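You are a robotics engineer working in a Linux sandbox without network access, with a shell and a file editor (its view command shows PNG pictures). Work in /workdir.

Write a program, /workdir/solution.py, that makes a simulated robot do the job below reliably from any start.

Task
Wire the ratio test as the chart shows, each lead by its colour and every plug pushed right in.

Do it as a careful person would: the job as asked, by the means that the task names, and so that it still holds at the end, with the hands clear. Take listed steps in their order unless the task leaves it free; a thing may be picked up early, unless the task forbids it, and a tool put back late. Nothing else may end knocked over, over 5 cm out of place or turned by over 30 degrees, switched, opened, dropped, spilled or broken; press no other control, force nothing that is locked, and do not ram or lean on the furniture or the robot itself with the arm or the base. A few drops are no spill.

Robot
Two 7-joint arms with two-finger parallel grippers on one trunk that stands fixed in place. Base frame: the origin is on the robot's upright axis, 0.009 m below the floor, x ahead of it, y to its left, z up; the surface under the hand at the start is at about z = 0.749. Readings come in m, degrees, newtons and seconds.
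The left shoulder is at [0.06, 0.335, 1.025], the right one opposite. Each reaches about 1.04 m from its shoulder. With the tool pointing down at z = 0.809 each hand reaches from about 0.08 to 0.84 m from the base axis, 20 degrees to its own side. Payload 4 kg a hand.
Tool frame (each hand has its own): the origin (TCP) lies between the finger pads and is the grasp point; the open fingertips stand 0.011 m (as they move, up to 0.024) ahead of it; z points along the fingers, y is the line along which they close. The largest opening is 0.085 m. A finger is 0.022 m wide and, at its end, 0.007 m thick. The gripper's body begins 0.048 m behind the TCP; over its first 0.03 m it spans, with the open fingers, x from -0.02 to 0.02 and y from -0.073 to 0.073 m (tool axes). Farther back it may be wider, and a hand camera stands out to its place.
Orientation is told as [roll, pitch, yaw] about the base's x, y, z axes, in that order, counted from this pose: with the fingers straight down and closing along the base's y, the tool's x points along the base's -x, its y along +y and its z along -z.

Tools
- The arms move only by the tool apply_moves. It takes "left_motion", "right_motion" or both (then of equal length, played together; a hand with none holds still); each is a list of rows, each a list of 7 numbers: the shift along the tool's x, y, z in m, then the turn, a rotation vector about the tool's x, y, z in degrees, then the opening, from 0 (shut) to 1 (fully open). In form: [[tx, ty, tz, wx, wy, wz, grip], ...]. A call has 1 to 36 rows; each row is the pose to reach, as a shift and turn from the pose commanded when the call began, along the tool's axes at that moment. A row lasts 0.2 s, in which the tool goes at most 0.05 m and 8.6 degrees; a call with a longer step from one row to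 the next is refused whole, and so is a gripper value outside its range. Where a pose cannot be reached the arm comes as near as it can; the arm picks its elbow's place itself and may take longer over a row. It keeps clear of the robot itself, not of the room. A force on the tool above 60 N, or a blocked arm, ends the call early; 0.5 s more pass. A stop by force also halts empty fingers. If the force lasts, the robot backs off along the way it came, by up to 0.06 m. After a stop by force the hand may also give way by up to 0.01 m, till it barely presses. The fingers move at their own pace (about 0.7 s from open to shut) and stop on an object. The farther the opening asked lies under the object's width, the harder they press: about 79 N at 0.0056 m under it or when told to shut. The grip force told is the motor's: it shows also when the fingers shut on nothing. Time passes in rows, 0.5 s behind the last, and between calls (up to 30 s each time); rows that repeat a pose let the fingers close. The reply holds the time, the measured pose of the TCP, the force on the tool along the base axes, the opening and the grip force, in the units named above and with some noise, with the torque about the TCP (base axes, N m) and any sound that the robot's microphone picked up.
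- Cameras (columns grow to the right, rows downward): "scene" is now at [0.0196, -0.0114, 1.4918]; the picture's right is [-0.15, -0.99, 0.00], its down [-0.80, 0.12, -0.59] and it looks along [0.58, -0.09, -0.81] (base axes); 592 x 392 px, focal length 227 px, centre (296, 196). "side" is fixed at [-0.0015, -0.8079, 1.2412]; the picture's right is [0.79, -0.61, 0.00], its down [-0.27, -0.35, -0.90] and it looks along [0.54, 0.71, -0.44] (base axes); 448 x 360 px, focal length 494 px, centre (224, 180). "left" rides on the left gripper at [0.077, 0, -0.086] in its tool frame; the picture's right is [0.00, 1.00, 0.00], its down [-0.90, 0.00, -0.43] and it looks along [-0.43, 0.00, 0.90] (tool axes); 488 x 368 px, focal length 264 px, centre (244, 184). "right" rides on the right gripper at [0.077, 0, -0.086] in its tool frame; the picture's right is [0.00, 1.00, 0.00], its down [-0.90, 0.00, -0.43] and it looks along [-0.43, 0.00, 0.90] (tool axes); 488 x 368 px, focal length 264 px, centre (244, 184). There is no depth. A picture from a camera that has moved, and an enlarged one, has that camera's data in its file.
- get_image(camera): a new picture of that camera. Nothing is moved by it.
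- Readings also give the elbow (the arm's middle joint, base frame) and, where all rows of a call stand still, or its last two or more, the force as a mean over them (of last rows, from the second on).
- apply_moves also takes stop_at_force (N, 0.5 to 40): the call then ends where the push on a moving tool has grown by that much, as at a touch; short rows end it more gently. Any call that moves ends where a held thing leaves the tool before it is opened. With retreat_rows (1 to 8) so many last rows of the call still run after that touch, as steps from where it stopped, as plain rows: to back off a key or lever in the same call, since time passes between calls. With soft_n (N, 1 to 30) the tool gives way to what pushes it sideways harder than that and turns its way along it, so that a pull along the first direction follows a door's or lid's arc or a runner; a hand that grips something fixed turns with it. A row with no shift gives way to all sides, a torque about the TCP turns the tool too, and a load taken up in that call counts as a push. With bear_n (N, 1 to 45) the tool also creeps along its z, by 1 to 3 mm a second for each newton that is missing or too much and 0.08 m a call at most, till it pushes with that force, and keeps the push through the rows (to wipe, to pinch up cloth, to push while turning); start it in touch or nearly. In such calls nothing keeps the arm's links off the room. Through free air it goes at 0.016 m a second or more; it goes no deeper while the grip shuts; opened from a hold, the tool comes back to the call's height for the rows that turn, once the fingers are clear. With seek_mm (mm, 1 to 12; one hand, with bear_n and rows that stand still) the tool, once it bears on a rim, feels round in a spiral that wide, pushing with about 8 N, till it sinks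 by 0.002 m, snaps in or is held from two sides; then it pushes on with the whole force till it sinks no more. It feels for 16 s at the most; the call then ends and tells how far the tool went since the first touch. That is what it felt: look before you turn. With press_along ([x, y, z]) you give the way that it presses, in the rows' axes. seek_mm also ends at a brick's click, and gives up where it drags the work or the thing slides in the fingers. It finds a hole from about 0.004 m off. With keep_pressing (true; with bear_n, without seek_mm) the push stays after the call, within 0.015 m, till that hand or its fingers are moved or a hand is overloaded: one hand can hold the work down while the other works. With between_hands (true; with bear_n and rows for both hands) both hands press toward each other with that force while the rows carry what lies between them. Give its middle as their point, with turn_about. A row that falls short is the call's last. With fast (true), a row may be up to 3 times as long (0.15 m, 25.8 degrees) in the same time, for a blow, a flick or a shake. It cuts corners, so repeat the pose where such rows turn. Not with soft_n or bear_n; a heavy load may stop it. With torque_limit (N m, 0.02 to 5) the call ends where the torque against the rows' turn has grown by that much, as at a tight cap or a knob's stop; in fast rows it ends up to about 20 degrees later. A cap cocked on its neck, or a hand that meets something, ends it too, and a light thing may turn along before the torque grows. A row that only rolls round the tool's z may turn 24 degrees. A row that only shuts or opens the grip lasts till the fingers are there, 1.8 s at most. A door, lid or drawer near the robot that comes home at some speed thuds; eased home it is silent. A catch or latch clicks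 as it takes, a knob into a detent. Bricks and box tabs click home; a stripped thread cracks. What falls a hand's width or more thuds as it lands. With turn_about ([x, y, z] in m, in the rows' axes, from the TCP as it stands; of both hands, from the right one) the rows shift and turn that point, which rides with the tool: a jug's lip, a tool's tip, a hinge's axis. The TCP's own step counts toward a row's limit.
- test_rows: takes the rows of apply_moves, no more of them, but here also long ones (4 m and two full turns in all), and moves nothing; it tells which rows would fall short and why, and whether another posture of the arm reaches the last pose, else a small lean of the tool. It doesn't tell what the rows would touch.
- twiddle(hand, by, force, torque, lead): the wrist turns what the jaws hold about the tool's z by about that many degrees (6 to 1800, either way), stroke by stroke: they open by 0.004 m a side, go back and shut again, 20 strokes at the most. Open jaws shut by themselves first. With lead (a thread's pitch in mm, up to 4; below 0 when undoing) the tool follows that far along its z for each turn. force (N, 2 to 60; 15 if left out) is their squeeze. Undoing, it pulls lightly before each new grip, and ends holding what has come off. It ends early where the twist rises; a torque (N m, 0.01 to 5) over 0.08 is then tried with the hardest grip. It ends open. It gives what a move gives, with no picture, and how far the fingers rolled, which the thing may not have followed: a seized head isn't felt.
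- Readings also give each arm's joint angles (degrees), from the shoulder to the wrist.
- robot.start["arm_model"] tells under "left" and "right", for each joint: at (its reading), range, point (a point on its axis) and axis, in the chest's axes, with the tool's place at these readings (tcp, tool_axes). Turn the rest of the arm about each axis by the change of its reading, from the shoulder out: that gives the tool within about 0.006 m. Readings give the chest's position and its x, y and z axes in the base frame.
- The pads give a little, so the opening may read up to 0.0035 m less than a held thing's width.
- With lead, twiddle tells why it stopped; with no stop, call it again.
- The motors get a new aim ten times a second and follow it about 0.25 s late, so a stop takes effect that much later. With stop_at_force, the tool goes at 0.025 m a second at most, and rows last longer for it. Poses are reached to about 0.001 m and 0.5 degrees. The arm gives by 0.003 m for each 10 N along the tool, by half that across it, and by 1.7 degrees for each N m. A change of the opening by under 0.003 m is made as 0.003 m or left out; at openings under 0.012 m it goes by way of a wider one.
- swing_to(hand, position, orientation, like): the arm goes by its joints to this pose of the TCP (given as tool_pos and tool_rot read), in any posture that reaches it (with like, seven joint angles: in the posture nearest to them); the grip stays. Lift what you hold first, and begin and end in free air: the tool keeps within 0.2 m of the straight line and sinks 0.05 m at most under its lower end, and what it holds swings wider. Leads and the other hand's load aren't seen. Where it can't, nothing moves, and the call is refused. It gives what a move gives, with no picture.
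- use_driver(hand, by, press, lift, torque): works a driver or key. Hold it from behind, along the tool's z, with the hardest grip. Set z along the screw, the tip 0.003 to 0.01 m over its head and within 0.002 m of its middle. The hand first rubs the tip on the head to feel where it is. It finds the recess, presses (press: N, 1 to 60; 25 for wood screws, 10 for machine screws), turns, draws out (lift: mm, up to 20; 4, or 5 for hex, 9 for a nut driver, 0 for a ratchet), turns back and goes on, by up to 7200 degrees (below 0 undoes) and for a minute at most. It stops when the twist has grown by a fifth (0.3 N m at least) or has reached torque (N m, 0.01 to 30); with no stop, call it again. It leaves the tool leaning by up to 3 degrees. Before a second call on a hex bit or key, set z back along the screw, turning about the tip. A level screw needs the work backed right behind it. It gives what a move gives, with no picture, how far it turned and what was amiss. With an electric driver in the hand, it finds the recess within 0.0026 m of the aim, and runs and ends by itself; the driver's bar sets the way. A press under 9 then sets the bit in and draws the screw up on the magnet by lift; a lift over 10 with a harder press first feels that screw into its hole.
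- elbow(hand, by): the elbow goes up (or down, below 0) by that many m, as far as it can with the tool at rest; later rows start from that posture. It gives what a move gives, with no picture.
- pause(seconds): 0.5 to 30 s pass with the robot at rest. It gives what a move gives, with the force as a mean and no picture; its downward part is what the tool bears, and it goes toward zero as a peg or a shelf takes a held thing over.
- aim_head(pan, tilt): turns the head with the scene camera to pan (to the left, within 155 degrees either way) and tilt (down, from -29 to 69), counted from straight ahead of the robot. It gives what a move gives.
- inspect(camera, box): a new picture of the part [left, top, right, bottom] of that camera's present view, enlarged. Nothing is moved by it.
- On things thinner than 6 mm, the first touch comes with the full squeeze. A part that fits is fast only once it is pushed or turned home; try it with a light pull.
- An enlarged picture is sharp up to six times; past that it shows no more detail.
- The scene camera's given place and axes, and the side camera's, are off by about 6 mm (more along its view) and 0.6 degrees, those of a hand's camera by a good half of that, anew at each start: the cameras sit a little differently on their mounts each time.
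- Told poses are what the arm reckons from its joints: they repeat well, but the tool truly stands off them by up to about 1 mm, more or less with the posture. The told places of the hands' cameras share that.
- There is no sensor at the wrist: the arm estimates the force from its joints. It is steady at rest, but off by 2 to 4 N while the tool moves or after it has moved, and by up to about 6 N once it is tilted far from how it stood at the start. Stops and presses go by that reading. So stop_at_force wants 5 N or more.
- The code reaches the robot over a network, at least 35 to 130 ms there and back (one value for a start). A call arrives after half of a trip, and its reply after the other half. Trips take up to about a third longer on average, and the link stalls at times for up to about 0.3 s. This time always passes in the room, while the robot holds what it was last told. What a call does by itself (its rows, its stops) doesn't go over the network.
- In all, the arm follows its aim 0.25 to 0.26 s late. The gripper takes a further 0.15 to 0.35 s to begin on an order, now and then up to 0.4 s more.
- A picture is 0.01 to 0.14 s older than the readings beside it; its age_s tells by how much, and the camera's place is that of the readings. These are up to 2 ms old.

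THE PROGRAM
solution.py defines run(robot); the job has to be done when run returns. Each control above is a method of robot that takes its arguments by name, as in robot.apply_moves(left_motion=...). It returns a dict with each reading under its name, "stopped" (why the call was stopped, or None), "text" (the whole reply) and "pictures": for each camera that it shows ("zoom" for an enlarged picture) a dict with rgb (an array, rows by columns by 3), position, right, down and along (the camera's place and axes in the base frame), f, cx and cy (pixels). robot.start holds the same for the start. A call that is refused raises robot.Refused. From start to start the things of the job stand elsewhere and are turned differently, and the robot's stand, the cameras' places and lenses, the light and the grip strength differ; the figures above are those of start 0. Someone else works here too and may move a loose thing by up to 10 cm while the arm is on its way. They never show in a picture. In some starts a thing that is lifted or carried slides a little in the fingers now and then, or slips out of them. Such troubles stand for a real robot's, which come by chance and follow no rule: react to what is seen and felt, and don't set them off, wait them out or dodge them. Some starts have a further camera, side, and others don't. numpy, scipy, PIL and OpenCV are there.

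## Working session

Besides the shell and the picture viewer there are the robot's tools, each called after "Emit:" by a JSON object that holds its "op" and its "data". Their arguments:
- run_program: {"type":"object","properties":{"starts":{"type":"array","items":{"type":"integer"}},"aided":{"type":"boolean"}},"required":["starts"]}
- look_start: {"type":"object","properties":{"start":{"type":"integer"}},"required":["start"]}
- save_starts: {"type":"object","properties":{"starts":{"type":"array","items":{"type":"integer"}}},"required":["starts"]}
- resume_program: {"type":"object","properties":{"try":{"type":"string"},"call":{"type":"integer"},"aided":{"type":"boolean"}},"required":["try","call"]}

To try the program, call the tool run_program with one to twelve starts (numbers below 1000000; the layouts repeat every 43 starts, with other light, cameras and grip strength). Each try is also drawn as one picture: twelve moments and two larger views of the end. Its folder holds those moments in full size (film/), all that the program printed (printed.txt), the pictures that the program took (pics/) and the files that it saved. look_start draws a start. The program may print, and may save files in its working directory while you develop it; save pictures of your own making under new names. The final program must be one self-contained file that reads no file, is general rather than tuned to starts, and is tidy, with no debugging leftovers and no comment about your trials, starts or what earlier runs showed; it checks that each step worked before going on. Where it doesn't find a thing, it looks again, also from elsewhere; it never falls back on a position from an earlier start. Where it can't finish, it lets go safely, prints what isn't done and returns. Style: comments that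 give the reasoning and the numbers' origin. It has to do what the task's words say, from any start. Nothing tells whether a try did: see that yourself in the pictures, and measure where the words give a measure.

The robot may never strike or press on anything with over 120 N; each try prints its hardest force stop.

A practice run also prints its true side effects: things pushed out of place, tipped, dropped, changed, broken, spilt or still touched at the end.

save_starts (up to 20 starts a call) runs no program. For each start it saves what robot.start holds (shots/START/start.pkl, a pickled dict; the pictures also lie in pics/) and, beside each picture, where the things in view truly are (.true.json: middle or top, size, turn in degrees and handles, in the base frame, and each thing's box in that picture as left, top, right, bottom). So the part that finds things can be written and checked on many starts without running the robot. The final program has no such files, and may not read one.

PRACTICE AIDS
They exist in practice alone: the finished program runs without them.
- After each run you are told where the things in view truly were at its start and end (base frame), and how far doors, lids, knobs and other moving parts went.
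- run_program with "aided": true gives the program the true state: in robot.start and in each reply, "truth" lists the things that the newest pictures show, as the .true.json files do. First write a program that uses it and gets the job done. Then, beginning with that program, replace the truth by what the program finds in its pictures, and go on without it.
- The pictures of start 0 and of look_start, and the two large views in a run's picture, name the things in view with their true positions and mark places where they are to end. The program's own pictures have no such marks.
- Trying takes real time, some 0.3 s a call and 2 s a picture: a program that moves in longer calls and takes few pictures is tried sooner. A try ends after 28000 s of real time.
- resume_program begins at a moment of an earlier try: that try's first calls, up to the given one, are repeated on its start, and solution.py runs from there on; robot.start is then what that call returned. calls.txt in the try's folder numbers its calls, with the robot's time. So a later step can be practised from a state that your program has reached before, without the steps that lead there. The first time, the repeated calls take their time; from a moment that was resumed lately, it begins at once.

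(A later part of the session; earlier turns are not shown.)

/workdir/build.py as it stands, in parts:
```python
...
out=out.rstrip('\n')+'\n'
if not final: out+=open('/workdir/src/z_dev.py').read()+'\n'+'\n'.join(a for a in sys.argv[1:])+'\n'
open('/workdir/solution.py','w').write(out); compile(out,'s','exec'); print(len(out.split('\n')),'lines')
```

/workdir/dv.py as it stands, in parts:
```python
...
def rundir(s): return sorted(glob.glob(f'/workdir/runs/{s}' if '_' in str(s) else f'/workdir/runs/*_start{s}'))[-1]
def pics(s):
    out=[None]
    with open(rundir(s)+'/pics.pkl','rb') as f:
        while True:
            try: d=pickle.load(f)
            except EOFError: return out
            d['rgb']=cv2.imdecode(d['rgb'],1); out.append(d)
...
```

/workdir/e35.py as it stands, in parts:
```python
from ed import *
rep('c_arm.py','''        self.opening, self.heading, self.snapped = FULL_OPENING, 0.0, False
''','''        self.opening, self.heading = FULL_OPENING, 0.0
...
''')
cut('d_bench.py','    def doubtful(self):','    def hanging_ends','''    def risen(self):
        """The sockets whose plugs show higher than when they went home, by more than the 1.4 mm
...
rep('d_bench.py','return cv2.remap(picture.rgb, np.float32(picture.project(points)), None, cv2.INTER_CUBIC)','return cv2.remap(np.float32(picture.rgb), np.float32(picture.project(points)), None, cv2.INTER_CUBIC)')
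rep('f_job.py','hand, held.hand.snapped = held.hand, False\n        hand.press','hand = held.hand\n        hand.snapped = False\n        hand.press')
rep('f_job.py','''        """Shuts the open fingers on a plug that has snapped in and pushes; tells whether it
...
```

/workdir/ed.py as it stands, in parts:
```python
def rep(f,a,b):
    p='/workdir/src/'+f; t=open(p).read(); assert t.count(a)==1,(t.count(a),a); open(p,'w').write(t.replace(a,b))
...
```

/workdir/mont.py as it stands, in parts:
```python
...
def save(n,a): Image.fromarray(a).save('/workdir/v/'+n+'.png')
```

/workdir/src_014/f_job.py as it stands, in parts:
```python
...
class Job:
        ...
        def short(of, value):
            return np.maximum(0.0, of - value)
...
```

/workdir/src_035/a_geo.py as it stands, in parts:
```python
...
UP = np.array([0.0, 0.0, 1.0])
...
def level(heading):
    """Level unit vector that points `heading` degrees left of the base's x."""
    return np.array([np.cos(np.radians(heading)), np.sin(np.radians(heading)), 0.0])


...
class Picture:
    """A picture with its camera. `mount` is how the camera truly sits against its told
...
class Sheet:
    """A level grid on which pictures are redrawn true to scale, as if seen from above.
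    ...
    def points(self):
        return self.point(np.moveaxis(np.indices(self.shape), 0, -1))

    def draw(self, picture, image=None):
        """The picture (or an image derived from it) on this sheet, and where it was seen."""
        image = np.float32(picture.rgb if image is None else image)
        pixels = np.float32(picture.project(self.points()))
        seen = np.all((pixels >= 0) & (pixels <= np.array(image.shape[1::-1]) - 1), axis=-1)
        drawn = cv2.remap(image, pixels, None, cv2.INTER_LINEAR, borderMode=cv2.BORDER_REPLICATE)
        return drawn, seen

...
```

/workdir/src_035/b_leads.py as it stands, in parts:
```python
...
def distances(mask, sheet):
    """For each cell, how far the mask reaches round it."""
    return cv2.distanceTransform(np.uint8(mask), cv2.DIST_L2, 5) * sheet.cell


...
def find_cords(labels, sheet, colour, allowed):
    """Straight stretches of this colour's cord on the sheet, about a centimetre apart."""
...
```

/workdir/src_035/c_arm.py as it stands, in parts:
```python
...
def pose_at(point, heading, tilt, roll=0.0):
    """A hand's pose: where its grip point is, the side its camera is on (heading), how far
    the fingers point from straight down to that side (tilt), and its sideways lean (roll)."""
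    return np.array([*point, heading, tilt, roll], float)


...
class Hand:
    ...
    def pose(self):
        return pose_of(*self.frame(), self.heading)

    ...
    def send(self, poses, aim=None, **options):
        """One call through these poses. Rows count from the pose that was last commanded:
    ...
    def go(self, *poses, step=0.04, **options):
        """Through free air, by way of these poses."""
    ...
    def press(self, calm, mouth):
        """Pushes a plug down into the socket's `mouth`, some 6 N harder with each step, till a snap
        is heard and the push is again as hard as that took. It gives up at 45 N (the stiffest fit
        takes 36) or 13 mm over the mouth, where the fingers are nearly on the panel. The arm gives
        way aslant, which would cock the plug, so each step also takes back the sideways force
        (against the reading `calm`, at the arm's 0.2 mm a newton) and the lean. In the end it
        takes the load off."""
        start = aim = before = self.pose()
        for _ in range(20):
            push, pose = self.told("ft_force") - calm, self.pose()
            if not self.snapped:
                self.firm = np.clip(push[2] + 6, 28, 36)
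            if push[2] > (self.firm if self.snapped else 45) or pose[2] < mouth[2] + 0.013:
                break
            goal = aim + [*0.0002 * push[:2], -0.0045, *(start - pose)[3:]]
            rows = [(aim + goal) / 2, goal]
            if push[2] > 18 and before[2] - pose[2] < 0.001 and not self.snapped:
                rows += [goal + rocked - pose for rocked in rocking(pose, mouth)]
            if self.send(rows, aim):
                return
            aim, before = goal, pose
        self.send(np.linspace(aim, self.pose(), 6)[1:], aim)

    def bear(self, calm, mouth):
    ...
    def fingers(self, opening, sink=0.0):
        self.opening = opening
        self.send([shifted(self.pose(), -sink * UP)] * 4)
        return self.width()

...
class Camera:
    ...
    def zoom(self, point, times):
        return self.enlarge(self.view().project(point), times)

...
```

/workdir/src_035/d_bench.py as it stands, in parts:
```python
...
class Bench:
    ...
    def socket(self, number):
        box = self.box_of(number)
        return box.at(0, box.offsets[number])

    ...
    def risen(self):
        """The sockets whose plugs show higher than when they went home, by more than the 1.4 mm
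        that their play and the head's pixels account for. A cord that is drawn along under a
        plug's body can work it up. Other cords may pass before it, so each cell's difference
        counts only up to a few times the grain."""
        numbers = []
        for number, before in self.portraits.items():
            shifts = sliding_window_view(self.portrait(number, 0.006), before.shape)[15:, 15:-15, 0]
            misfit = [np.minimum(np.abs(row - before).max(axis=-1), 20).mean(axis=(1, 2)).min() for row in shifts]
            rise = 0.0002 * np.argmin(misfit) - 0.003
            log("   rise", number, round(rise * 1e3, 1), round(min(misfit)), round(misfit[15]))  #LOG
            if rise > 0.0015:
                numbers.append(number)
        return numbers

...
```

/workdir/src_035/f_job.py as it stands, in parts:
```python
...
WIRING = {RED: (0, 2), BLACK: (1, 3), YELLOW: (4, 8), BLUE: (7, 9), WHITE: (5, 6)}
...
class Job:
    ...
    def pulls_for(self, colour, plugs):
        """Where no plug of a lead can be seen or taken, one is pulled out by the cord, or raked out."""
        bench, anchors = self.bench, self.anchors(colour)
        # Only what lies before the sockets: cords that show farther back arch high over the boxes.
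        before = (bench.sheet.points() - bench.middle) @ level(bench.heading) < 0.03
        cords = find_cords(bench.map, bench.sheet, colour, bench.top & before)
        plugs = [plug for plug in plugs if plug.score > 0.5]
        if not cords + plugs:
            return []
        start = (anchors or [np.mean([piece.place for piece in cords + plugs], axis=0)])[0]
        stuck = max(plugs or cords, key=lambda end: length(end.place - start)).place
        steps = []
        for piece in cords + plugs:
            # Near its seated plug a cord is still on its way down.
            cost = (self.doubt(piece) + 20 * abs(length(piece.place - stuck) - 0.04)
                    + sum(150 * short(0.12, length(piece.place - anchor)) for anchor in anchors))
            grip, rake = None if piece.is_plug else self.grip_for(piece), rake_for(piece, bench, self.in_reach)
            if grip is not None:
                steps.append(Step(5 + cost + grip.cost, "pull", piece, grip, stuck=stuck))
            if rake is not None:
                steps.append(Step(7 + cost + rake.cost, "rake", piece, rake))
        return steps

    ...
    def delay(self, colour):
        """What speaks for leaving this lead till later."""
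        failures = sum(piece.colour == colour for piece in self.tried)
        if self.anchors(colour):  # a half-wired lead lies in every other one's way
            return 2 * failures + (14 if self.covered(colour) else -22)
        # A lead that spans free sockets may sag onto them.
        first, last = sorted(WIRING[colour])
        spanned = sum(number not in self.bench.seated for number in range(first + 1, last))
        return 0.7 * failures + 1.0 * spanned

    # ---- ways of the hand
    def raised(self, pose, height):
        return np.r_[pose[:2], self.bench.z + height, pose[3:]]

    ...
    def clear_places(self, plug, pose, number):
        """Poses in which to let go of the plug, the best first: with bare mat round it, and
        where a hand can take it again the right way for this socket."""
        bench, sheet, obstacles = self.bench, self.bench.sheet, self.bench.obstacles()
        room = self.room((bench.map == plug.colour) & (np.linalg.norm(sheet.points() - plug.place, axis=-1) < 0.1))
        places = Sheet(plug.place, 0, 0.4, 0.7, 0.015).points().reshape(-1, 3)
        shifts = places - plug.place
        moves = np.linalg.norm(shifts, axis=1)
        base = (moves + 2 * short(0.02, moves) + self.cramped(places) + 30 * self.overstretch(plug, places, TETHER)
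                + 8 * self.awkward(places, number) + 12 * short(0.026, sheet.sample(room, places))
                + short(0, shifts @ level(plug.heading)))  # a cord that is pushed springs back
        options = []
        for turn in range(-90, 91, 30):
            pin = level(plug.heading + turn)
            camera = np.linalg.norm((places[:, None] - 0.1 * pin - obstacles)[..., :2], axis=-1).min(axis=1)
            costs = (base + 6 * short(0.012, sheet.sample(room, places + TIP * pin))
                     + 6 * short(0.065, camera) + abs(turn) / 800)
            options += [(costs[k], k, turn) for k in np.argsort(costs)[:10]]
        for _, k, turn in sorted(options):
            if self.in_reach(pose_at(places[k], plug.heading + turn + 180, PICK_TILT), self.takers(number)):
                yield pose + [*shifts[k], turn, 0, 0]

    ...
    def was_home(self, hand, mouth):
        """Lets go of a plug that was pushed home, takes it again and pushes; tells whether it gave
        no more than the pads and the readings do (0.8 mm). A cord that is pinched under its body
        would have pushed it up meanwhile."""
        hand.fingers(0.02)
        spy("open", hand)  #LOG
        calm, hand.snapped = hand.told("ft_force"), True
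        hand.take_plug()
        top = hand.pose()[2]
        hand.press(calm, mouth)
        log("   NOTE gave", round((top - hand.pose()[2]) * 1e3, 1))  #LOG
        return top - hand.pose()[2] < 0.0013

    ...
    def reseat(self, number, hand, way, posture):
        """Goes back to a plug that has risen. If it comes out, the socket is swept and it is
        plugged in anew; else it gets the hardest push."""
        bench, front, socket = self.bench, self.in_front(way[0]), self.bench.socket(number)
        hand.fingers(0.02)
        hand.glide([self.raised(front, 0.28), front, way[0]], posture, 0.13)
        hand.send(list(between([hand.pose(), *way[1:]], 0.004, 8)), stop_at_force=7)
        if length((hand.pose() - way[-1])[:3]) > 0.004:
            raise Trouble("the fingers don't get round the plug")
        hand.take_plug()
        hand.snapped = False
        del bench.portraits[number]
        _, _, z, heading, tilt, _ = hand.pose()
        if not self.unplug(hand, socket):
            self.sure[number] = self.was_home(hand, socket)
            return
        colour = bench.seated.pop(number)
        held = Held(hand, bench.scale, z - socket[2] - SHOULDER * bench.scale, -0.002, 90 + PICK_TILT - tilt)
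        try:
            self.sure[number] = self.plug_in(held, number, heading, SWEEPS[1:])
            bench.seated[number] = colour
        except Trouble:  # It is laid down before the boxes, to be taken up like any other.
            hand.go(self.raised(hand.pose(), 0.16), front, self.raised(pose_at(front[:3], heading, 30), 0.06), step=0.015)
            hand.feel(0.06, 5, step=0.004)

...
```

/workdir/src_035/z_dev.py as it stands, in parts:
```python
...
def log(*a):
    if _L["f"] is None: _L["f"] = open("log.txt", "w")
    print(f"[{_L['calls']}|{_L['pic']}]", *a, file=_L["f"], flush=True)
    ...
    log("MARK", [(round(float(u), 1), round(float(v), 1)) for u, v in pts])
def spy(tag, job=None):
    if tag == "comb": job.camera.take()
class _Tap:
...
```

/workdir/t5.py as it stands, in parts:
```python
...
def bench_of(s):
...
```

View /workdir/v/a.png

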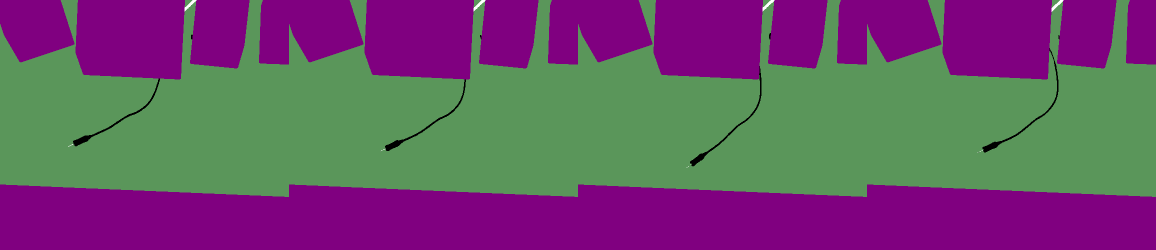

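```bash
cd /workdir && cat > e37.py <<'E'
from ed import *
rep('f_job.py','''                     + 6 * short(0.065, camera) + abs(turn) / 800)
            options += [(costs[k], k, turn) for k in np.argsort(costs)[:10]]''','''                     + 6 * short(0.065, camera) + abs(turn) / 250)  # so does one that is turned
            options += [(costs[k], k, turn) for k in np.argsort(costs)[:20 if turn else 80:2]]''')
rep('f_job.py','''        # Only what lies before the sockets: cords that show farther back arch high over the boxes.
        before = (bench.sheet.points() - bench.middle) @ level(bench.heading) < 0.03
        cords = find_cords(bench.map, bench.sheet, colour, bench.top & before)
''','''        # Only what lies before the sockets: cords that show farther back arch high over the boxes.
        # And the bench's edge itself may look like a cord.
        before = (bench.sheet.points() - bench.middle) @ level(bench.heading) < 0.03
        cords = find_cords(bench.map, bench.sheet, colour, before & (distances(bench.top, bench.sheet) > 0.008))
''')
rep('f_job.py','''        # A lead that spans free sockets may sag onto them.
        first, last = sorted(WIRING[colour])
        spanned = sum(number not in self.bench.seated for number in range(first + 1, last))
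        return 0.7 * failures + 1.0 * spanned
''','''        # A lead that spans free sockets may sag onto them, and the wider its span, the lower it hangs.
        spanned = range(WIRING[colour][0] + 1, WIRING[colour][1])
        return 0.7 * failures + 1.1 * len(spanned) ** 2 * any(number not in self.bench.seated for number in spanned)
''')
rep('d_bench.py','''            if rise > 0.0015:
''','''            if rise > 0.0015 and min(misfit) < misfit[15] - 2:
''')
rep('f_job.py','''            hand.go(self.raised(hand.pose(), 0.16), front, self.raised(pose_at(front[:3], heading, 30), 0.06), step=0.015)
''','''            hand.go(self.raised(hand.pose(), 0.24), self.raised(front, 0.24),
                    self.raised(pose_at(front[:3], heading, 30), 0.06), step=0.015, stop_at_force=7)
''')
rep('c_arm.py','''        self.send(np.linspace(aim, self.pose(), 6)[1:], aim)
''','''        spy("load", self, mouth)  #LOG
        self.send(np.linspace(aim, self.pose(), 6)[1:], aim)
''')
rep('f_job.py','''        hand.fingers(0.02)
        spy("open", hand)  #LOG
''','''        spy("free", hand, mouth)  #LOG
        hand.fingers(0.02)
        spy("open", hand, mouth)  #LOG
''')
rep('f_job.py','''        return top - hand.pose()[2] < 0.0013''','''        return top - hand.pose()[2] < 0.0009''')
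rep('z_dev.py','''def spy(tag, job=None):
''','''def spy(tag, job=None, mouth=None):
    if mouth is not None: job.camera.zoom(mouth + 0.018 * UP, 3.5); log("SPY", tag, *mouth.round(5))
''')
E
python3 e37.py && python3 build.py && sed -n '/^def distances/,/^def /p' src/*.py
```

```text
2014 lines
def distances(mask, sheet):
    """For each cell, how far the mask reaches round it."""
    return cv2.distanceTransform(np.uint8(mask), cv2.DIST_L2, 5) * sheet.cell


def bench_top(labels, sheet):
```

Emit:
{"op": "run_program", "data": {"starts": [43,51,52,63,65,66,67], "aided": true}}

```text
start 43: the program ran to its end; ended at 969 s after 761 calls; force stops 0; side effects: none; picture: runs/037_start43/film.png
truly, at the start (base frame, m): red lead middle [0.46, -0.194, 0.752]; red plug middle [0.543, 0.014, 0.755], turned 150.0 degrees; red plug middle [0.398, -0.41, 0.755], turned -19.0 degrees; black lead middle [0.417, -0.045, 0.751]; black plug middle [0.528, 0.144, 0.755], turned -27.0 degrees; black plug middle [0.369, -0.253, 0.755], turned -165.0 degrees; yellow lead middle [0.533, -0.073, 0.752]; yellow plug middle [0.651, 0.135, 0.755], turned 162.0 degrees; yellow plug middle [0.469, -0.302, 0.755], turned -3.0 degrees; blue lead middle [0.466, -0.111, 0.76]; blue plug middle [0.542, 0.097, 0.754], turned 161.0 degrees; blue plug middle [0.398, -0.324, 0.754], turned -16.0 degrees; white lead middle [0.524, -0.127, 0.751]; white plug middle [0.57, 0.058, 0.755], turned 2.0 degrees; white plug middle [0.483, -0.326, 0.755], turned 169.0 degrees; burden box middle [0.627, -0.276, 0.782], turned -94.0 degrees
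truly, at the end (base frame, m): red lead middle [0.704, 0.055, 0.831]; red plug middle [0.74, 0.108, 0.837], turned -75.0 degrees; red plug middle [0.655, -0.016, 0.827], turned -164.0 degrees; black lead middle [0.691, -0.014, 0.848]; black plug middle [0.735, 0.068, 0.837], turned -123.0 degrees; black plug middle [0.651, -0.055, 0.827], turned -179.0 degrees; yellow lead middle [0.614, -0.259, 0.861]; yellow plug middle [0.556, -0.399, 0.837], turned 102.0 degrees; yellow plug middle [0.645, -0.114, 0.827], turned 177.0 degrees; blue lead middle [0.601, -0.397, 0.875]; blue plug middle [0.6, -0.295, 0.828], turned 175.0 degrees; blue plug middle [0.541, -0.437, 0.837], turned -165.0 degrees; white lead middle [0.622, -0.245, 0.867]; white plug middle [0.641, -0.154, 0.827], turned 9.0 degrees; white plug middle [0.603, -0.254, 0.828], turned 91.0 degrees; transformer under test middle [0.572, -0.427, 0.798], turned -111.0 degrees
steps 10 again []

start 51: the program ran to its end; ended at 1266 s after 911 calls; force stops 0; side effects: none; picture: runs/037_start51/film.png
truly, at the start (base frame, m): red lead middle [0.391, -0.095, 0.743]; red plug middle [0.349, 0.113, 0.744], turned 30.0 degrees; red plug middle [0.356, -0.31, 0.744], turned -179.0 degrees; black lead middle [0.263, 0.039, 0.741]; black plug middle [0.295, 0.246, 0.744], turned -27.0 degrees; black plug middle [0.261, -0.164, 0.744], turned -133.0 degrees; yellow lead middle [0.396, -0.088, 0.741]; yellow plug middle [0.456, 0.144, 0.745], turned -76.0 degrees; yellow plug middle [0.403, -0.314, 0.744], turned -144.0 degrees; blue lead middle [0.331, -0.072, 0.74]; blue plug middle [0.323, 0.128, 0.744], turned -17.0 degrees; blue plug middle [0.284, -0.255, 0.744], turned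 -37.0 degrees; white lead middle [0.425, -0.024, 0.742]; white plug middle [0.408, 0.154, 0.745], turned -17.0 degrees; white plug middle [0.442, -0.205, 0.746], turned -103.0 degrees; standard transformer middle [0.554, 0.221, 0.788], turned -103.0 degrees
truly, at the end (base frame, m): red lead middle [0.514, 0.114, 0.841]; red plug middle [0.534, 0.247, 0.828], turned -31.0 degrees; red plug middle [0.52, 0.085, 0.818], turned -178.0 degrees; black lead middle [0.585, 0.135, 0.859]; black plug middle [0.524, 0.208, 0.828], turned 5.0 degrees; black plug middle [0.516, 0.044, 0.818], turned 155.0 degrees; yellow lead middle [0.497, -0.142, 0.834]; yellow plug middle [0.514, -0.303, 0.828], turned 24.0 degrees; yellow plug middle [0.51, -0.015, 0.818], turned 68.0 degrees; blue lead middle [0.557, -0.226, 0.86]; blue plug middle [0.49, -0.192, 0.819], turned -22.0 degrees; blue plug middle [0.524, -0.342, 0.828], turned 80.0 degrees; white lead middle [0.555, -0.107, 0.884]; white plug middle [0.506, -0.056, 0.818], turned -12.0 degrees; white plug middle [0.497, -0.152, 0.819], turned -102.0 degrees; rating plate middle [0.5, 0.697, 0.756], turned -89.0 degrees
steps 13 again []

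start 52: the program ran to its end; ended at 1127 s after 841 calls; force stops 0; side effects: none; picture: runs/037_start52/film.png
truly, at the start (base frame, m): red lead middle [0.473, -0.057, 0.743]; red plug middle [0.484, 0.159, 0.746], turned -159.0 degrees; red plug middle [0.457, -0.281, 0.746], turned -4.0 degrees; black lead middle [0.392, -0.048, 0.744]; black plug middle [0.387, 0.167, 0.746], turned -3.0 degrees; black plug middle [0.424, -0.264, 0.746], turned 174.0 degrees; yellow lead middle [0.508, -0.074, 0.743]; yellow plug middle [0.512, 0.168, 0.746], turned -5.0 degrees; yellow plug middle [0.49, -0.311, 0.746], turned -8.0 degrees; blue lead middle [0.427, -0.009, 0.743]; blue plug middle [0.412, 0.213, 0.746], turned -163.0 degrees; blue plug middle [0.404, -0.234, 0.746], turned -3.0 degrees; white lead middle [0.557, -0.097, 0.743]; white plug middle [0.537, 0.102, 0.746], turned 12.0 degrees; white plug middle [0.515, -0.291, 0.746], turned -21.0 degrees; transformer under test middle [0.637, -0.311, 0.788], turned -88.0 degrees
truly, at the end (base frame, m): red lead middle [0.643, 0.112, 0.842]; red plug middle [0.68, 0.228, 0.826], turned 14.0 degrees; red plug middle [0.622, 0.093, 0.817], turned -147.0 degrees; black lead middle [0.699, 0.108, 0.918]; black plug middle [0.679, 0.189, 0.826], turned -24.0 degrees; black plug middle [0.618, 0.054, 0.817], turned 165.0 degrees; yellow lead middle [0.622, -0.134, 0.86]; yellow plug middle [0.613, -0.003, 0.817], turned 16.0 degrees; yellow plug middle [0.612, -0.294, 0.826], turned -124.0 degrees; blue lead middle [0.617, -0.267, 0.819]; blue plug middle [0.636, -0.189, 0.817], turned -42.0 degrees; blue plug middle [0.614, -0.333, 0.827], turned -97.0 degrees; white lead middle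 [0.681, -0.095, 0.879]; white plug middle [0.61, -0.041, 0.817], turned -30.0 degrees; white plug middle [0.628, -0.151, 0.817], turned -66.0 degrees; resistor board middle [0.547, -0.819, 0.748], turned -94.0 degrees
steps 12 again []

start 63: the program ran to its end; ended at 1476 s after 1105 calls; force stops 0; side effects: none; picture: runs/037_start63/film.png
truly, at the start (base frame, m): red lead middle [0.378, 0.153, 0.749]; red plug middle [0.381, 0.376, 0.752], turned 179.0 degrees; red plug middle [0.357, -0.068, 0.752], turned -13.0 degrees; black lead middle [0.239, 0.023, 0.74]; black plug middle [0.276, 0.224, 0.752], turned -167.0 degrees; black plug middle [0.292, -0.135, 0.752], turned 81.0 degrees; yellow lead middle [0.396, 0.004, 0.749]; yellow plug middle [0.402, 0.248, 0.752], turned 2.0 degrees; yellow plug middle [0.398, -0.242, 0.752], turned -179.0 degrees; blue lead middle [0.331, 0.082, 0.748]; blue plug middle [0.304, 0.297, 0.752], turned 18.0 degrees; blue plug middle [0.316, -0.126, 0.752], turned -149.0 degrees; white lead middle [0.42, -0.013, 0.75]; white plug middle [0.442, 0.19, 0.752], turned 0.0 degrees; white plug middle [0.427, -0.196, 0.752], turned -93.0 degrees; standard transformer middle [0.562, 0.346, 0.795], turned -70.0 degrees
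truly, at the end (base frame, m): red lead middle [0.534, 0.338, 0.849]; red plug middle [0.532, 0.356, 0.834], turned 30.0 degrees; red plug middle [0.536, 0.209, 0.824], turned 50.0 degrees; black lead middle [0.524, 0.294, 0.842]; black plug middle [0.546, 0.319, 0.834], turned 15.0 degrees; black plug middle [0.531, 0.169, 0.824], turned -140.0 degrees; yellow lead middle [0.521, -0.056, 0.85]; yellow plug middle [0.523, 0.111, 0.824], turned -7.0 degrees; yellow plug middle [0.512, -0.159, 0.833], turned -44.0 degrees; blue lead middle [0.53, -0.171, 0.853]; blue plug middle [0.549, -0.058, 0.824], turned 99.0 degrees; blue plug middle [0.51, -0.199, 0.834], turned 132.0 degrees; white lead middle [0.532, 0.009, 0.839]; white plug middle [0.518, 0.071, 0.824], turned 73.0 degrees; white plug middle [0.548, -0.017, 0.824], turned 175.0 degrees; resistor board middle [0.533, -0.706, 0.753], turned -87.0 degrees
steps 21 again []

start 65: the program ran to its end; ended at 983 s after 754 calls; force stops 0; side effects: none; picture: runs/037_start65/film.png
truly, at the start (base frame, m): red lead middle [0.368, -0.046, 0.741]; red plug middle [0.402, 0.177, 0.745], turned -37.0 degrees; red plug middle [0.367, -0.268, 0.745], turned -16.0 degrees; black lead middle [0.36, 0.055, 0.741]; black plug middle [0.428, 0.256, 0.745], turned -16.0 degrees; black plug middle [0.305, -0.147, 0.745], turned -169.0 degrees; yellow lead middle [0.416, -0.109, 0.741]; yellow plug middle [0.444, 0.137, 0.745], turned -6.0 degrees; yellow plug middle [0.388, -0.354, 0.745], turned -7.0 degrees; blue lead middle [0.301, -0.036, 0.742]; blue plug middle [0.345, 0.155, 0.745], turned 5.0 degrees; blue plug middle [0.291, -0.227, 0.745], turned -133.0 degrees; white lead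 middle [0.414, -0.067, 0.742]; white plug middle [0.474, 0.09, 0.745], turned -170.0 degrees; white plug middle [0.452, -0.213, 0.745], turned 50.0 degrees; transformer under test middle [0.525, -0.319, 0.789], turned -93.0 degrees
truly, at the end (base frame, m): red lead middle [0.549, 0.143, 0.813]; red plug middle [0.565, 0.222, 0.828], turned -161.0 degrees; red plug middle [0.546, 0.064, 0.818], turned -159.0 degrees; black lead middle [0.591, 0.145, 0.864]; black plug middle [0.554, 0.182, 0.828], turned -45.0 degrees; black plug middle [0.547, 0.023, 0.818], turned -174.0 degrees; yellow lead middle [0.543, -0.19, 0.846]; yellow plug middle [0.55, -0.037, 0.819], turned -10.0 degrees; yellow plug middle [0.501, -0.297, 0.828], turned 159.0 degrees; blue lead middle [0.568, -0.326, 0.893]; blue plug middle [0.532, -0.217, 0.819], turned -35.0 degrees; blue plug middle [0.498, -0.338, 0.828], turned -165.0 degrees; white lead middle [0.54, -0.169, 0.845]; white plug middle [0.552, -0.078, 0.818], turned 12.0 degrees; white plug middle [0.536, -0.176, 0.819], turned 177.0 degrees; resistor board middle [0.43, -0.841, 0.746], turned -97.0 degrees
steps 10 again []

start 66: the program ran to its end; ended at 1227 s after 894 calls; force stops 0; side effects: none; picture: runs/037_start66/film.png
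truly, at the start (base frame, m): red lead middle [0.445, -0.042, 0.748]; red plug middle [0.51, 0.156, 0.752], turned 142.0 degrees; red plug middle [0.395, -0.244, 0.752], turned -52.0 degrees; black lead middle [0.378, 0.019, 0.748]; black plug middle [0.43, 0.23, 0.752], turned -40.0 degrees; black plug middle [0.371, -0.195, 0.752], turned -157.0 degrees; yellow lead middle [0.514, 0.049, 0.753]; yellow plug middle [0.49, 0.273, 0.751], turned 20.0 degrees; yellow plug middle [0.466, -0.179, 0.752], turned -178.0 degrees; blue lead middle [0.537, 0.104, 0.751]; blue plug middle [0.511, 0.321, 0.752], turned -157.0 degrees; blue plug middle [0.557, -0.11, 0.752], turned 3.0 degrees; white lead middle [0.537, 0.106, 0.749]; white plug middle [0.538, 0.306, 0.752], turned 3.0 degrees; white plug middle [0.511, -0.094, 0.752], turned 170.0 degrees; standard transformer middle [0.709, 0.252, 0.794], turned -95.0 degrees
truly, at the end (base frame, m): red lead middle [0.654, 0.176, 0.846]; red plug middle [0.687, 0.274, 0.832], turned -117.0 degrees; red plug middle [0.617, 0.144, 0.823], turned -157.0 degrees; black lead middle [0.653, 0.148, 0.843]; black plug middle [0.684, 0.235, 0.832], turned -122.0 degrees; black plug middle [0.61, 0.106, 0.823], turned -176.0 degrees; yellow lead middle [0.586, -0.111, 0.854]; yellow plug middle [0.601, 0.049, 0.822], turned -9.0 degrees; yellow plug middle [0.606, -0.236, 0.832], turned -174.0 degrees; blue lead middle [0.67, -0.232, 0.886]; blue plug middle [0.615, -0.129, 0.823], turned -41.0 degrees; blue plug middle [0.596, -0.274, 0.832], turned 176.0 degrees; white lead middle [0.678, -0.045, 0.85]; white plug middle [0.595, 0.011, 0.823], turned -76.0 degrees; white plug middle [0.629, -0.092, 0.823], turned 136.0 degrees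; resistor board middle [0.486, -0.763, 0.753], turned -98.0 degrees
steps 11 again []

start 67: the program ran to its end; ended at 2863 s after 2074 calls; force stops 0; side effects: none; picture: runs/037_start67/film.png
truly, at the start (base frame, m): red lead middle [0.359, 0.213, 0.75]; red plug middle [0.289, 0.43, 0.754], turned 18.0 degrees; red plug middle [0.429, -0.003, 0.754], turned 18.0 degrees; black lead middle [0.335, 0.117, 0.75]; black plug middle [0.294, 0.335, 0.754], turned 13.0 degrees; black plug middle [0.351, -0.095, 0.754], turned -159.0 degrees; yellow lead middle [0.453, 0.053, 0.75]; yellow plug middle [0.41, 0.293, 0.754], turned -164.0 degrees; yellow plug middle [0.45, -0.188, 0.754], turned 4.0 degrees; blue lead middle [0.394, 0.109, 0.752]; blue plug middle [0.361, 0.304, 0.753], turned 43.0 degrees; blue plug middle [0.383, -0.105, 0.754], turned -6.0 degrees; white lead middle [0.481, 0.098, 0.75]; white plug middle [0.439, 0.284, 0.754], turned -12.0 degrees; white plug middle [0.501, -0.097, 0.754], turned -172.0 degrees; standard transformer middle [0.553, 0.394, 0.799], turned -92.0 degrees
truly, at the end (base frame, m): red lead middle [0.51, 0.376, 0.848]; red plug middle [0.528, 0.416, 0.839], turned -57.0 degrees; red plug middle [0.542, 0.258, 0.829], turned -111.0 degrees; black lead middle [0.541, 0.215, 0.865]; black plug middle [0.526, 0.373, 0.84], turned -148.0 degrees; black plug middle [0.552, 0.218, 0.83], turned -149.0 degrees; yellow lead middle [0.541, 0.045, 0.826]; yellow plug middle [0.504, 0.145, 0.754], turned 46.0 degrees; yellow plug middle [0.613, -0.122, 0.84], turned -15.0 degrees; blue lead middle [0.508, 0.027, 0.817]; blue plug middle [0.563, -0.023, 0.83], turned 10.0 degrees; blue plug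 middle [0.388, -0.01, 0.753], turned -167.0 degrees; white lead middle [0.57, 0.133, 0.864]; white plug middle [0.576, 0.117, 0.829], turned 29.0 degrees; white plug middle [0.562, 0.018, 0.829], turned 177.0 degrees; resistor board middle [0.618, -0.65, 0.755], turned -84.0 degrees
Stopped: too many steps went wrong. Not plugged in: blue in UNDER TEST S2.
The plug in COMPARATOR XL may not be right in.
```

```bash
cd /workdir && python3 sm.py 037_start67:0:22 | cut -c1-330; python3 sm.py 037_start67:22:50 | cut -c1-30,60-110 | awk 'NR%3==0'; python3 sm.py 037_start63 | cut -c1-200
```

```text
== 037_start67 50
0 93|25 white 5 l -0.0 [0.44 0.28] [258 -15 0.] 12 n[-0 -1] -1 0.72 t3.0/123 lay [-0.03 0.06 0. ]
1 117|30 white 5 l 0.7 [0.41 0.34] [256 -15 0.] 12 n[-1 -1] -3 0.75 t-0.3/123 h[1,2,4] @-2.2 h[-2,0,4] sunk 11.6 home 16.8! gave 0.2
2 179|41 white None Rl -10.7 [0.52 0] [-89 0 30.] False rake 7.7 rake -2.7
3 205|45 white None Rl -8.4 [0.52 0.06] [197 0 30.] False rake 1.0 rake 1.1
4 229|49 white 6 r -6.1 [0.51 0.08] [103 0 -12.] 9 n[1 -1] 1 0.76 t-0.7/129 lay [-0.06 0.03 0. ]
5 258|54 white 6 r -16.0 [0.46 0.1] [103 -15 0.] 9 n[1 -1] 0 0.74 t0.2/12 h[0,2,-2] @-0.3 h[0,2,-3] sunk 11.7 home 16.4! gave 0.2
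6 316|65 black 3 r 1.1 [0.35 -0.09] [110 -15 0.] 36 n[1 -1] 0 0.67 t0.2/129 h[0,2,-3] @-0.6 h[0,2,-3] sunk 11.0 home 16.8! gave -0.1
7 382|76 blue 7 l 1.3 [0.37 0.3] [316 -15 0.] -15 n[-0 1] 0 0.8 t-0.4/129 h[-3,2,-3] @-0.0 h[-3,1,-3] sunk 11.3 home 16.7! gave 0.1
8 446|87 black 1 l -13.2 [0.34 0.21] [307 0 0.] -34 n[1 1] 2 0.72 t3.5/12 lay [-0.02 -0.03 0. ]
9 471|92 black 1 l -20.0 [0.33 0.18] [308 -15 0.] -34 n[0 1] 1 0.76 t-0.3/12 h[-1,2,-3] @1.8 h[1,3,-3] sunk 11.2 home 17.2! gave 0.1
10 531|103 blue 9 r -12.5 [0.41 -0.04] [60 0 0.] -8 n[-2 -1] 8 0.75 t5.4/123 lay [-0.04 0. 0. ]
11 558|108 blue 9 r -20.0 [0.39 -0.02] [45 -15 0.] -8 n[-2 -0] 5 0.77 t0.3/12 the right hand or its lead is caught lay [-0.02 0.02 0. ]
12 594|113 blue 9 r -13.0 [0.38 -0.02] [0 -15 0.] -8 n[-0 0] 3 0.75 t0.3/129 the right hand or its lead is caught lay [-0.02 -0.03 0. ]
13 630|118 blue 9 r -16.0 [0.37 -0.05] [354 -15 0.] -8 n[-0 -1] 0 0.72 t0.3/123 the right hand or its lead is caught lay [ 0. -0.03 0. ]
14 666|123 blue 9 r -14.0 [0.4 -0.06] [348 -15 0.] -8 n[2 -0] 0 0.72 t0.3/123 the right hand or its lead is caught lay [-0.02 -0.03 0. ]
15 702|128 blue 9 r -3.2 [0.42 -0.08] [343 0 0.] -8 n[1 -1] 1 0.7 t0.4/12 lay [-0.03 -0.03 0. ]
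16 728|133 blue 9 r 3.8 [0.42 -0.09] [346 0 0.] -8 n[0 -1] 0 0.7 t0.6/12 lay [-0.03 -0.03 0. ]
17 754|138 blue 9 r 1.9 [0.4 -0.1] [1 0 0.] -8 n[-1 -0] 4 0.73 t0.3/12 the right hand or its lead is caught lay [-0.02 -0.02 0. ]
18 787|143 blue None Rl 2.8 [0.49 -0.05] [-89 0 30.] False rake -2.9 rake -2.9
19 813|147 blue 9 r -3.5 [0.41 -0.08] [35 -15 0.] -8 n[-5 0] 11 0.73 t4.0/129 lay [-0.04 0.02 0. ]
20 840|152 blue 9 r -2.0 [0.38 -0.06] [16 -15 0.] -8 n[-2 -0] 5 0.73 t0.2/12 the right hand or its lead is caught lay [-0.02 0.02 0. ]
21 876|157 blue 9 r 5.0 [0.36 -0.05] [0 -15 0.] -8 n[-2 0] 3 0.73 t0.4/129 the right hand or its lead is caught lay [ 0. -0.01 0. ]
23 990|173 yellow 8 r -20.8 [04 2] 4 0.72 t0.7/12 h[4,3,-17] @-1.6 h[2,3,-18] sun
26 1217|206 blue 9 r 7.0 [0.38 1 0.73 t0.4/12 the right hand or its lead is caugh
29 1331|221 blue 9 r 13.0 [0.3-0] 0 0.71 t0.1/12 the right hand or its lead is ca
32 1431|235 blue 9 r 24.0 [0.3-0] 1 0.71 t0.4/12 the right hand or its lead is ca
35 1551|250 blue 9 r 20.0 [0.3] -1 0.71 t0.2/12 the right hand or its lead is cau
38 1676|265 blue 9 r 31.0 [0.30] -1 0.73 t0.2/129 the right hand or its lead is c
41 1800|280 blue None Rl 40.8  rake -2.0 rake -2.4
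44 1877|294 blue None Rl 46.6 e rake -2.7 rake -2.8
47 1975|308 blue None Rl 57.3 ake -2.9 rake -2.5
== 037_start63 21
1 173|36 white 5 l -14.7 [0.46 0.18] [274 0 12.] 1 n[1 -0] -1 0.69 t-1.0/121 lay [-0.03 0.05 0. ]
4 331|63 red None l -13.0 [0.51 0.56] [289 0 0.] False n[1 3] 4 1.0 t-0.4/023 lay [-0.04 -0.09 0. ]
7 496|90 black None r -12.6 [0.29 0.2] [-177 0 0.] False n[3 -8] 3 1.0 aloft t0.2/013 !!the fingers shut on nothing
8 524|95 black None r -10.6 [0.25 0.18] [31 0 0.] False n[-1 -3] -9 1.0 t0.2/013 !!the fingers shut on nothing
9 552|100 black None Rr -7.4 [0.47 0.25] [82 0 -30.] False rake -1.5 rake -1.5
10 581|104 black None r -4.8 [0.39 0.23] [20 0 0.] False n[2 -10] -7 1.0 aloft t0.3/ !!the fingers shut on nothing
11 609|109 black None r 0.2 [0.29 0.2] [-177 0 0.] False n[2 -8] 3 1.0 aloft t0.3/013 !!the fingers shut on nothing
12 637|114 black None r 2.5 [0.25 0.19] [-155 0 0.] False n[4 -3] -7 1.0 t0.5/016 !!the fingers shut on nothing
13 665|119 black None Rl 5.1 [0.5 0.25] [234 0 30.] False rake -2.4 rake -2.6
16 827|145 black None r 1.9 [0.33 0.2] [14 0 0.] False n[-1 -4] 7 1.0 t0.3/023 lay [0.09 0.02 0. ]
19 998|172 black 1 r -1.8 [0.24 0.16] [157 0 0.] False n[-1 1] 176 0.53 t0.4/121 lay [ 0.15 -0.12 0. ]
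20 1028|177 black 1 l 0.2 [0.39 0.01] [8 0 0.] 36 n[2 0] 1 0.66 t-0.3/115 refused refused refused refused refused refused refused refused h[0,2,-8] @0.6 h[1,3,-8] sunk 7.9 home 16.2! gave -0.0 !!withd
```

View /workdir/runs/037_start67/film.png

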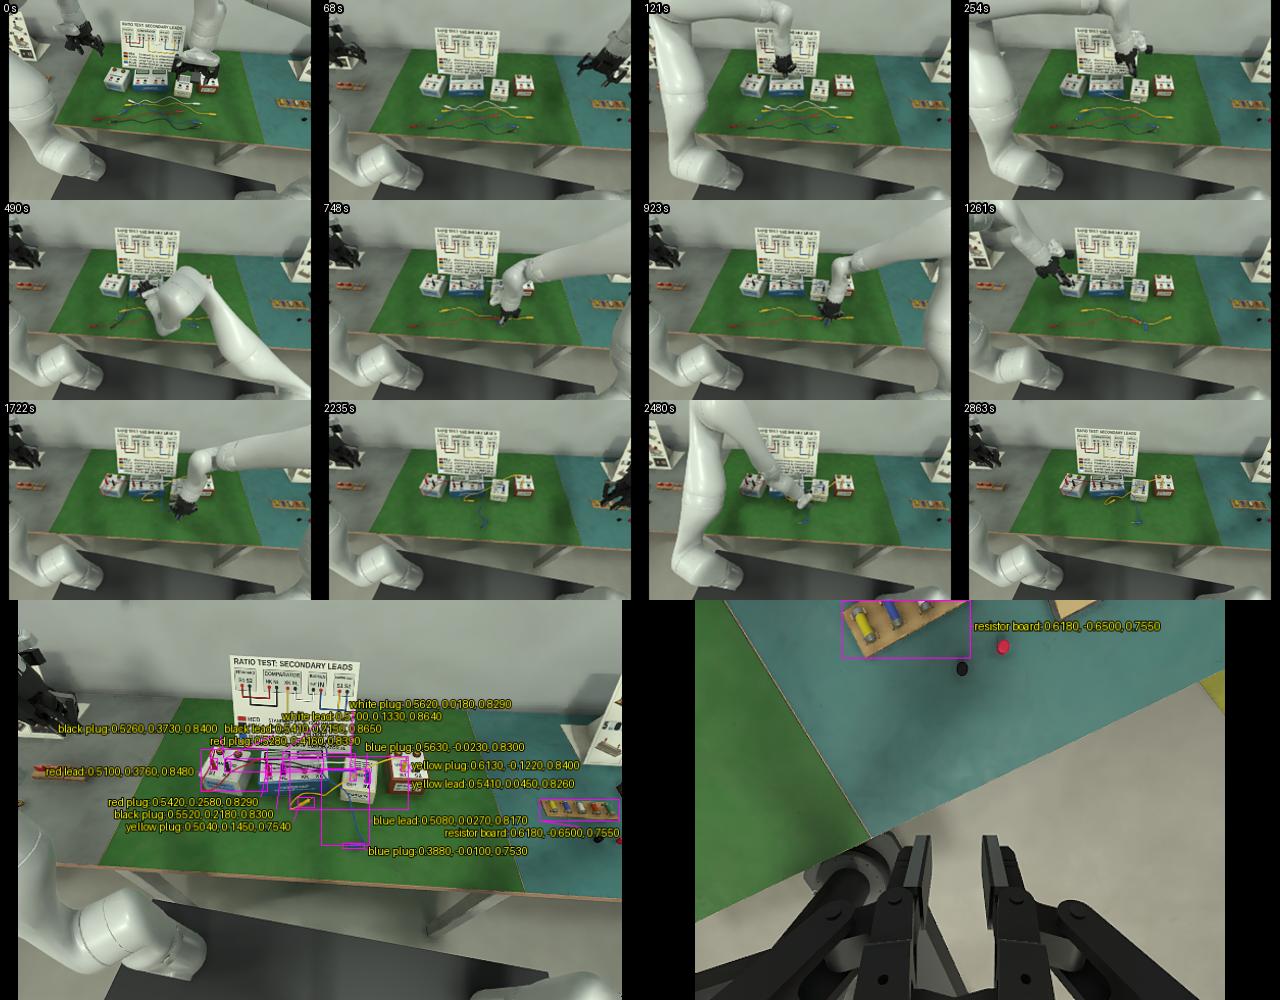

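```bash
cd /workdir && python3 sm.py 037_start67:22:26 | cut -c1-330; grep -c . /dev/null; python3 - <<'E'
from t5 import *
builtins.log=lambda *a:None
s='037_start67'; b=bench_of(s); P=pics(s); L=open(rundir(s)+'/log.txt').read(); I=list(map(int,re.findall(r'\|(\d+)\]    follow \(0, 1\)',L)))
ims=[]
for k in (8,10,12,25,27,-1):
    i=I[k]; c=b.socket(5); best=None
    for j in range(i-3,i+1):
        if P[j]['camera']!='scene' or P[j]['f']<600: continue
        pic=Picture(P[j],b.mounts['scene']); sh=Sheet(c,b.heading,0.22,0.42,0.0007); im,seen=sh.draw(pic,pic.rgb)
        best=im if best is None else np.where(seen[...,None],im,best)
    ims.append(np.uint8(best))
save('a',np.vstack([np.hstack(ims[:3]),np.hstack(ims[3:])]))
E
```

```text
== 037_start67 50
22 912|162 yellow 4 Hl 7.0 [0.41 0.29] [289 -15 0.] 12 n[-1 0] -1 0.72 t-0.4/129 hoist [ 0.35 -0. ] h[-2,2,-4] @2.1 h[0,4,-5] -ring sunk 6.7 home 16.2! gave 0.8
23 990|173 yellow 8 r -20.8 [0.42 -0.02] [306 -15 0.] 0 n[-4 2] 4 0.72 t0.7/12 h[4,3,-17] @-1.6 h[2,3,-18] sunk 1.6 sunk 0.1 sunk 6.3 home 16.8! gave 0.1
24 1065|184 red 2 Hr 7.0 [0.39 0] [82 -15 0.] 44 n[0 -1] 0 0.75 t0.5/129 hoist [0.36 0.12] h[3,3,0] -pin @-1.6 h[2,-2,11] sunk -0.3 sunk 4.5 home 16.3! gave 0.0
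25 1152|195 red 0 l -22.0 [0.36 0.21] [76 -15 0.] -34 n[1 2] -1 0.74 t-0.2/12 h[3,3,-3] @0.8 h[4,3,-3] sunk 11.2 home 17.2! gave -0.0
0
```

View /workdir/v/a.png

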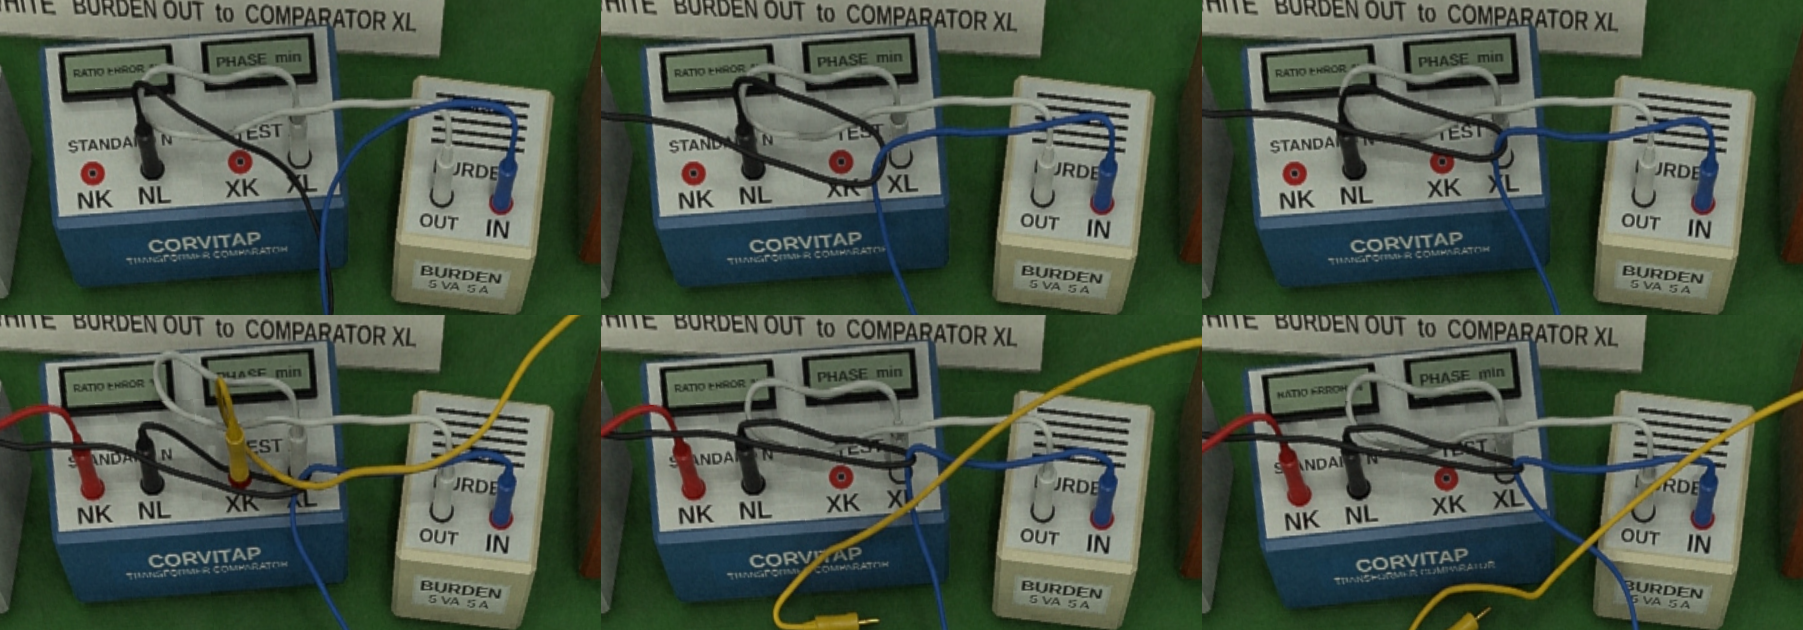

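```bash
cd /workdir && sed -n '/def shows_empty/,/def follow/p' src/d_bench.py; python3 - <<'E'
from t5 import *
import collections
for f in sorted(glob.glob('runs/03[457]_*/log.txt')):
    C=collections.Counter()
    for l in open(f):
        m=re.search(r' mv (\w) .* F \[[^\]]*\] (\S+)',l)
        if m and float(m[2])<0.004: C[m[1]+'%.1f'%(float(m[2])*1e3)]+=1
    print(f[6:8]+':'+f[14:16],*['%s:%d'%x for x in sorted(C.items())],end=' | ')
ims=[cv2.imread('runs/037_start67/d%03d_map.png'%k)[...,::-1] for k in (65,76,87)]
save('a',np.hstack([cv2.resize(x[:,150:-200],None,fx=0.7,fy=0.7,interpolation=cv2.INTER_AREA) for x in ims]))
E
```

```text
    def shows_empty(self, number, pictures):
        """Whether the socket looks as it did before any plug was in. The likeness is over 0.95
        then, and under 0.8 with a plug of any colour in it."""
        sheet = self.panel(self.origin, self.heading, 0)
        row, column = sheet.cells(self.at(0.004, self.offsets[number])).round().astype(int)
        window = np.s_[row - 13:row + 14, column - 13:column + 14]
        return np.corrcoef(print_pattern(pictures, sheet)[window].ravel(), self.pattern[window].ravel())[0, 1] > 0.9

    def follow(self, pictures):
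34:43 r0.0:4 | 34:51 l0.0:4 r0.0:4 | 34:52 l0.0:4 r0.0:4 | 34:53 l0.0:4 r0.0:4 | 34:54 l0.0:4 r0.0:4 | 34:55 l0.0:12 r0.0:4 r2.4:4 | 34:56 r0.0:4 | 34:58 l0.0:4 | 35:43 r0.0:22 | 35:51 l0.0:4 r0.0:4 | 35:57 l0.0:4 r0.0:4 | 35:59 l0.0:4 r0.0:4 | 35:60 l0.0:4 r0.0:4 | 35:61 l0.0:4 r0.0:5 | 35:62 l0.0:20 l2.0:4 r0.0:4 | 35:63 l0.0:11 r0.0:7 r0.7:1 r2.9:4 | 35:64 l0.0:4 r0.0:4 | 35:65 l0.0:4 r0.0:4 | 37:43 r0.0:4 | 37:51 l0.0:12 r0.0:4 | 37:52 l0.0:5 r0.0:4 | 37:63 l0.0:12 l2.3:4 r0.0:13 r1.3:3 r1.6:1 r2.3:4 | 37:65 l0.0:4 r0.0:4 | 37:66 l0.0:4 r0.0:4 | 37:67 l0.0:60 l1.7:1 r2.5:5 | 
```

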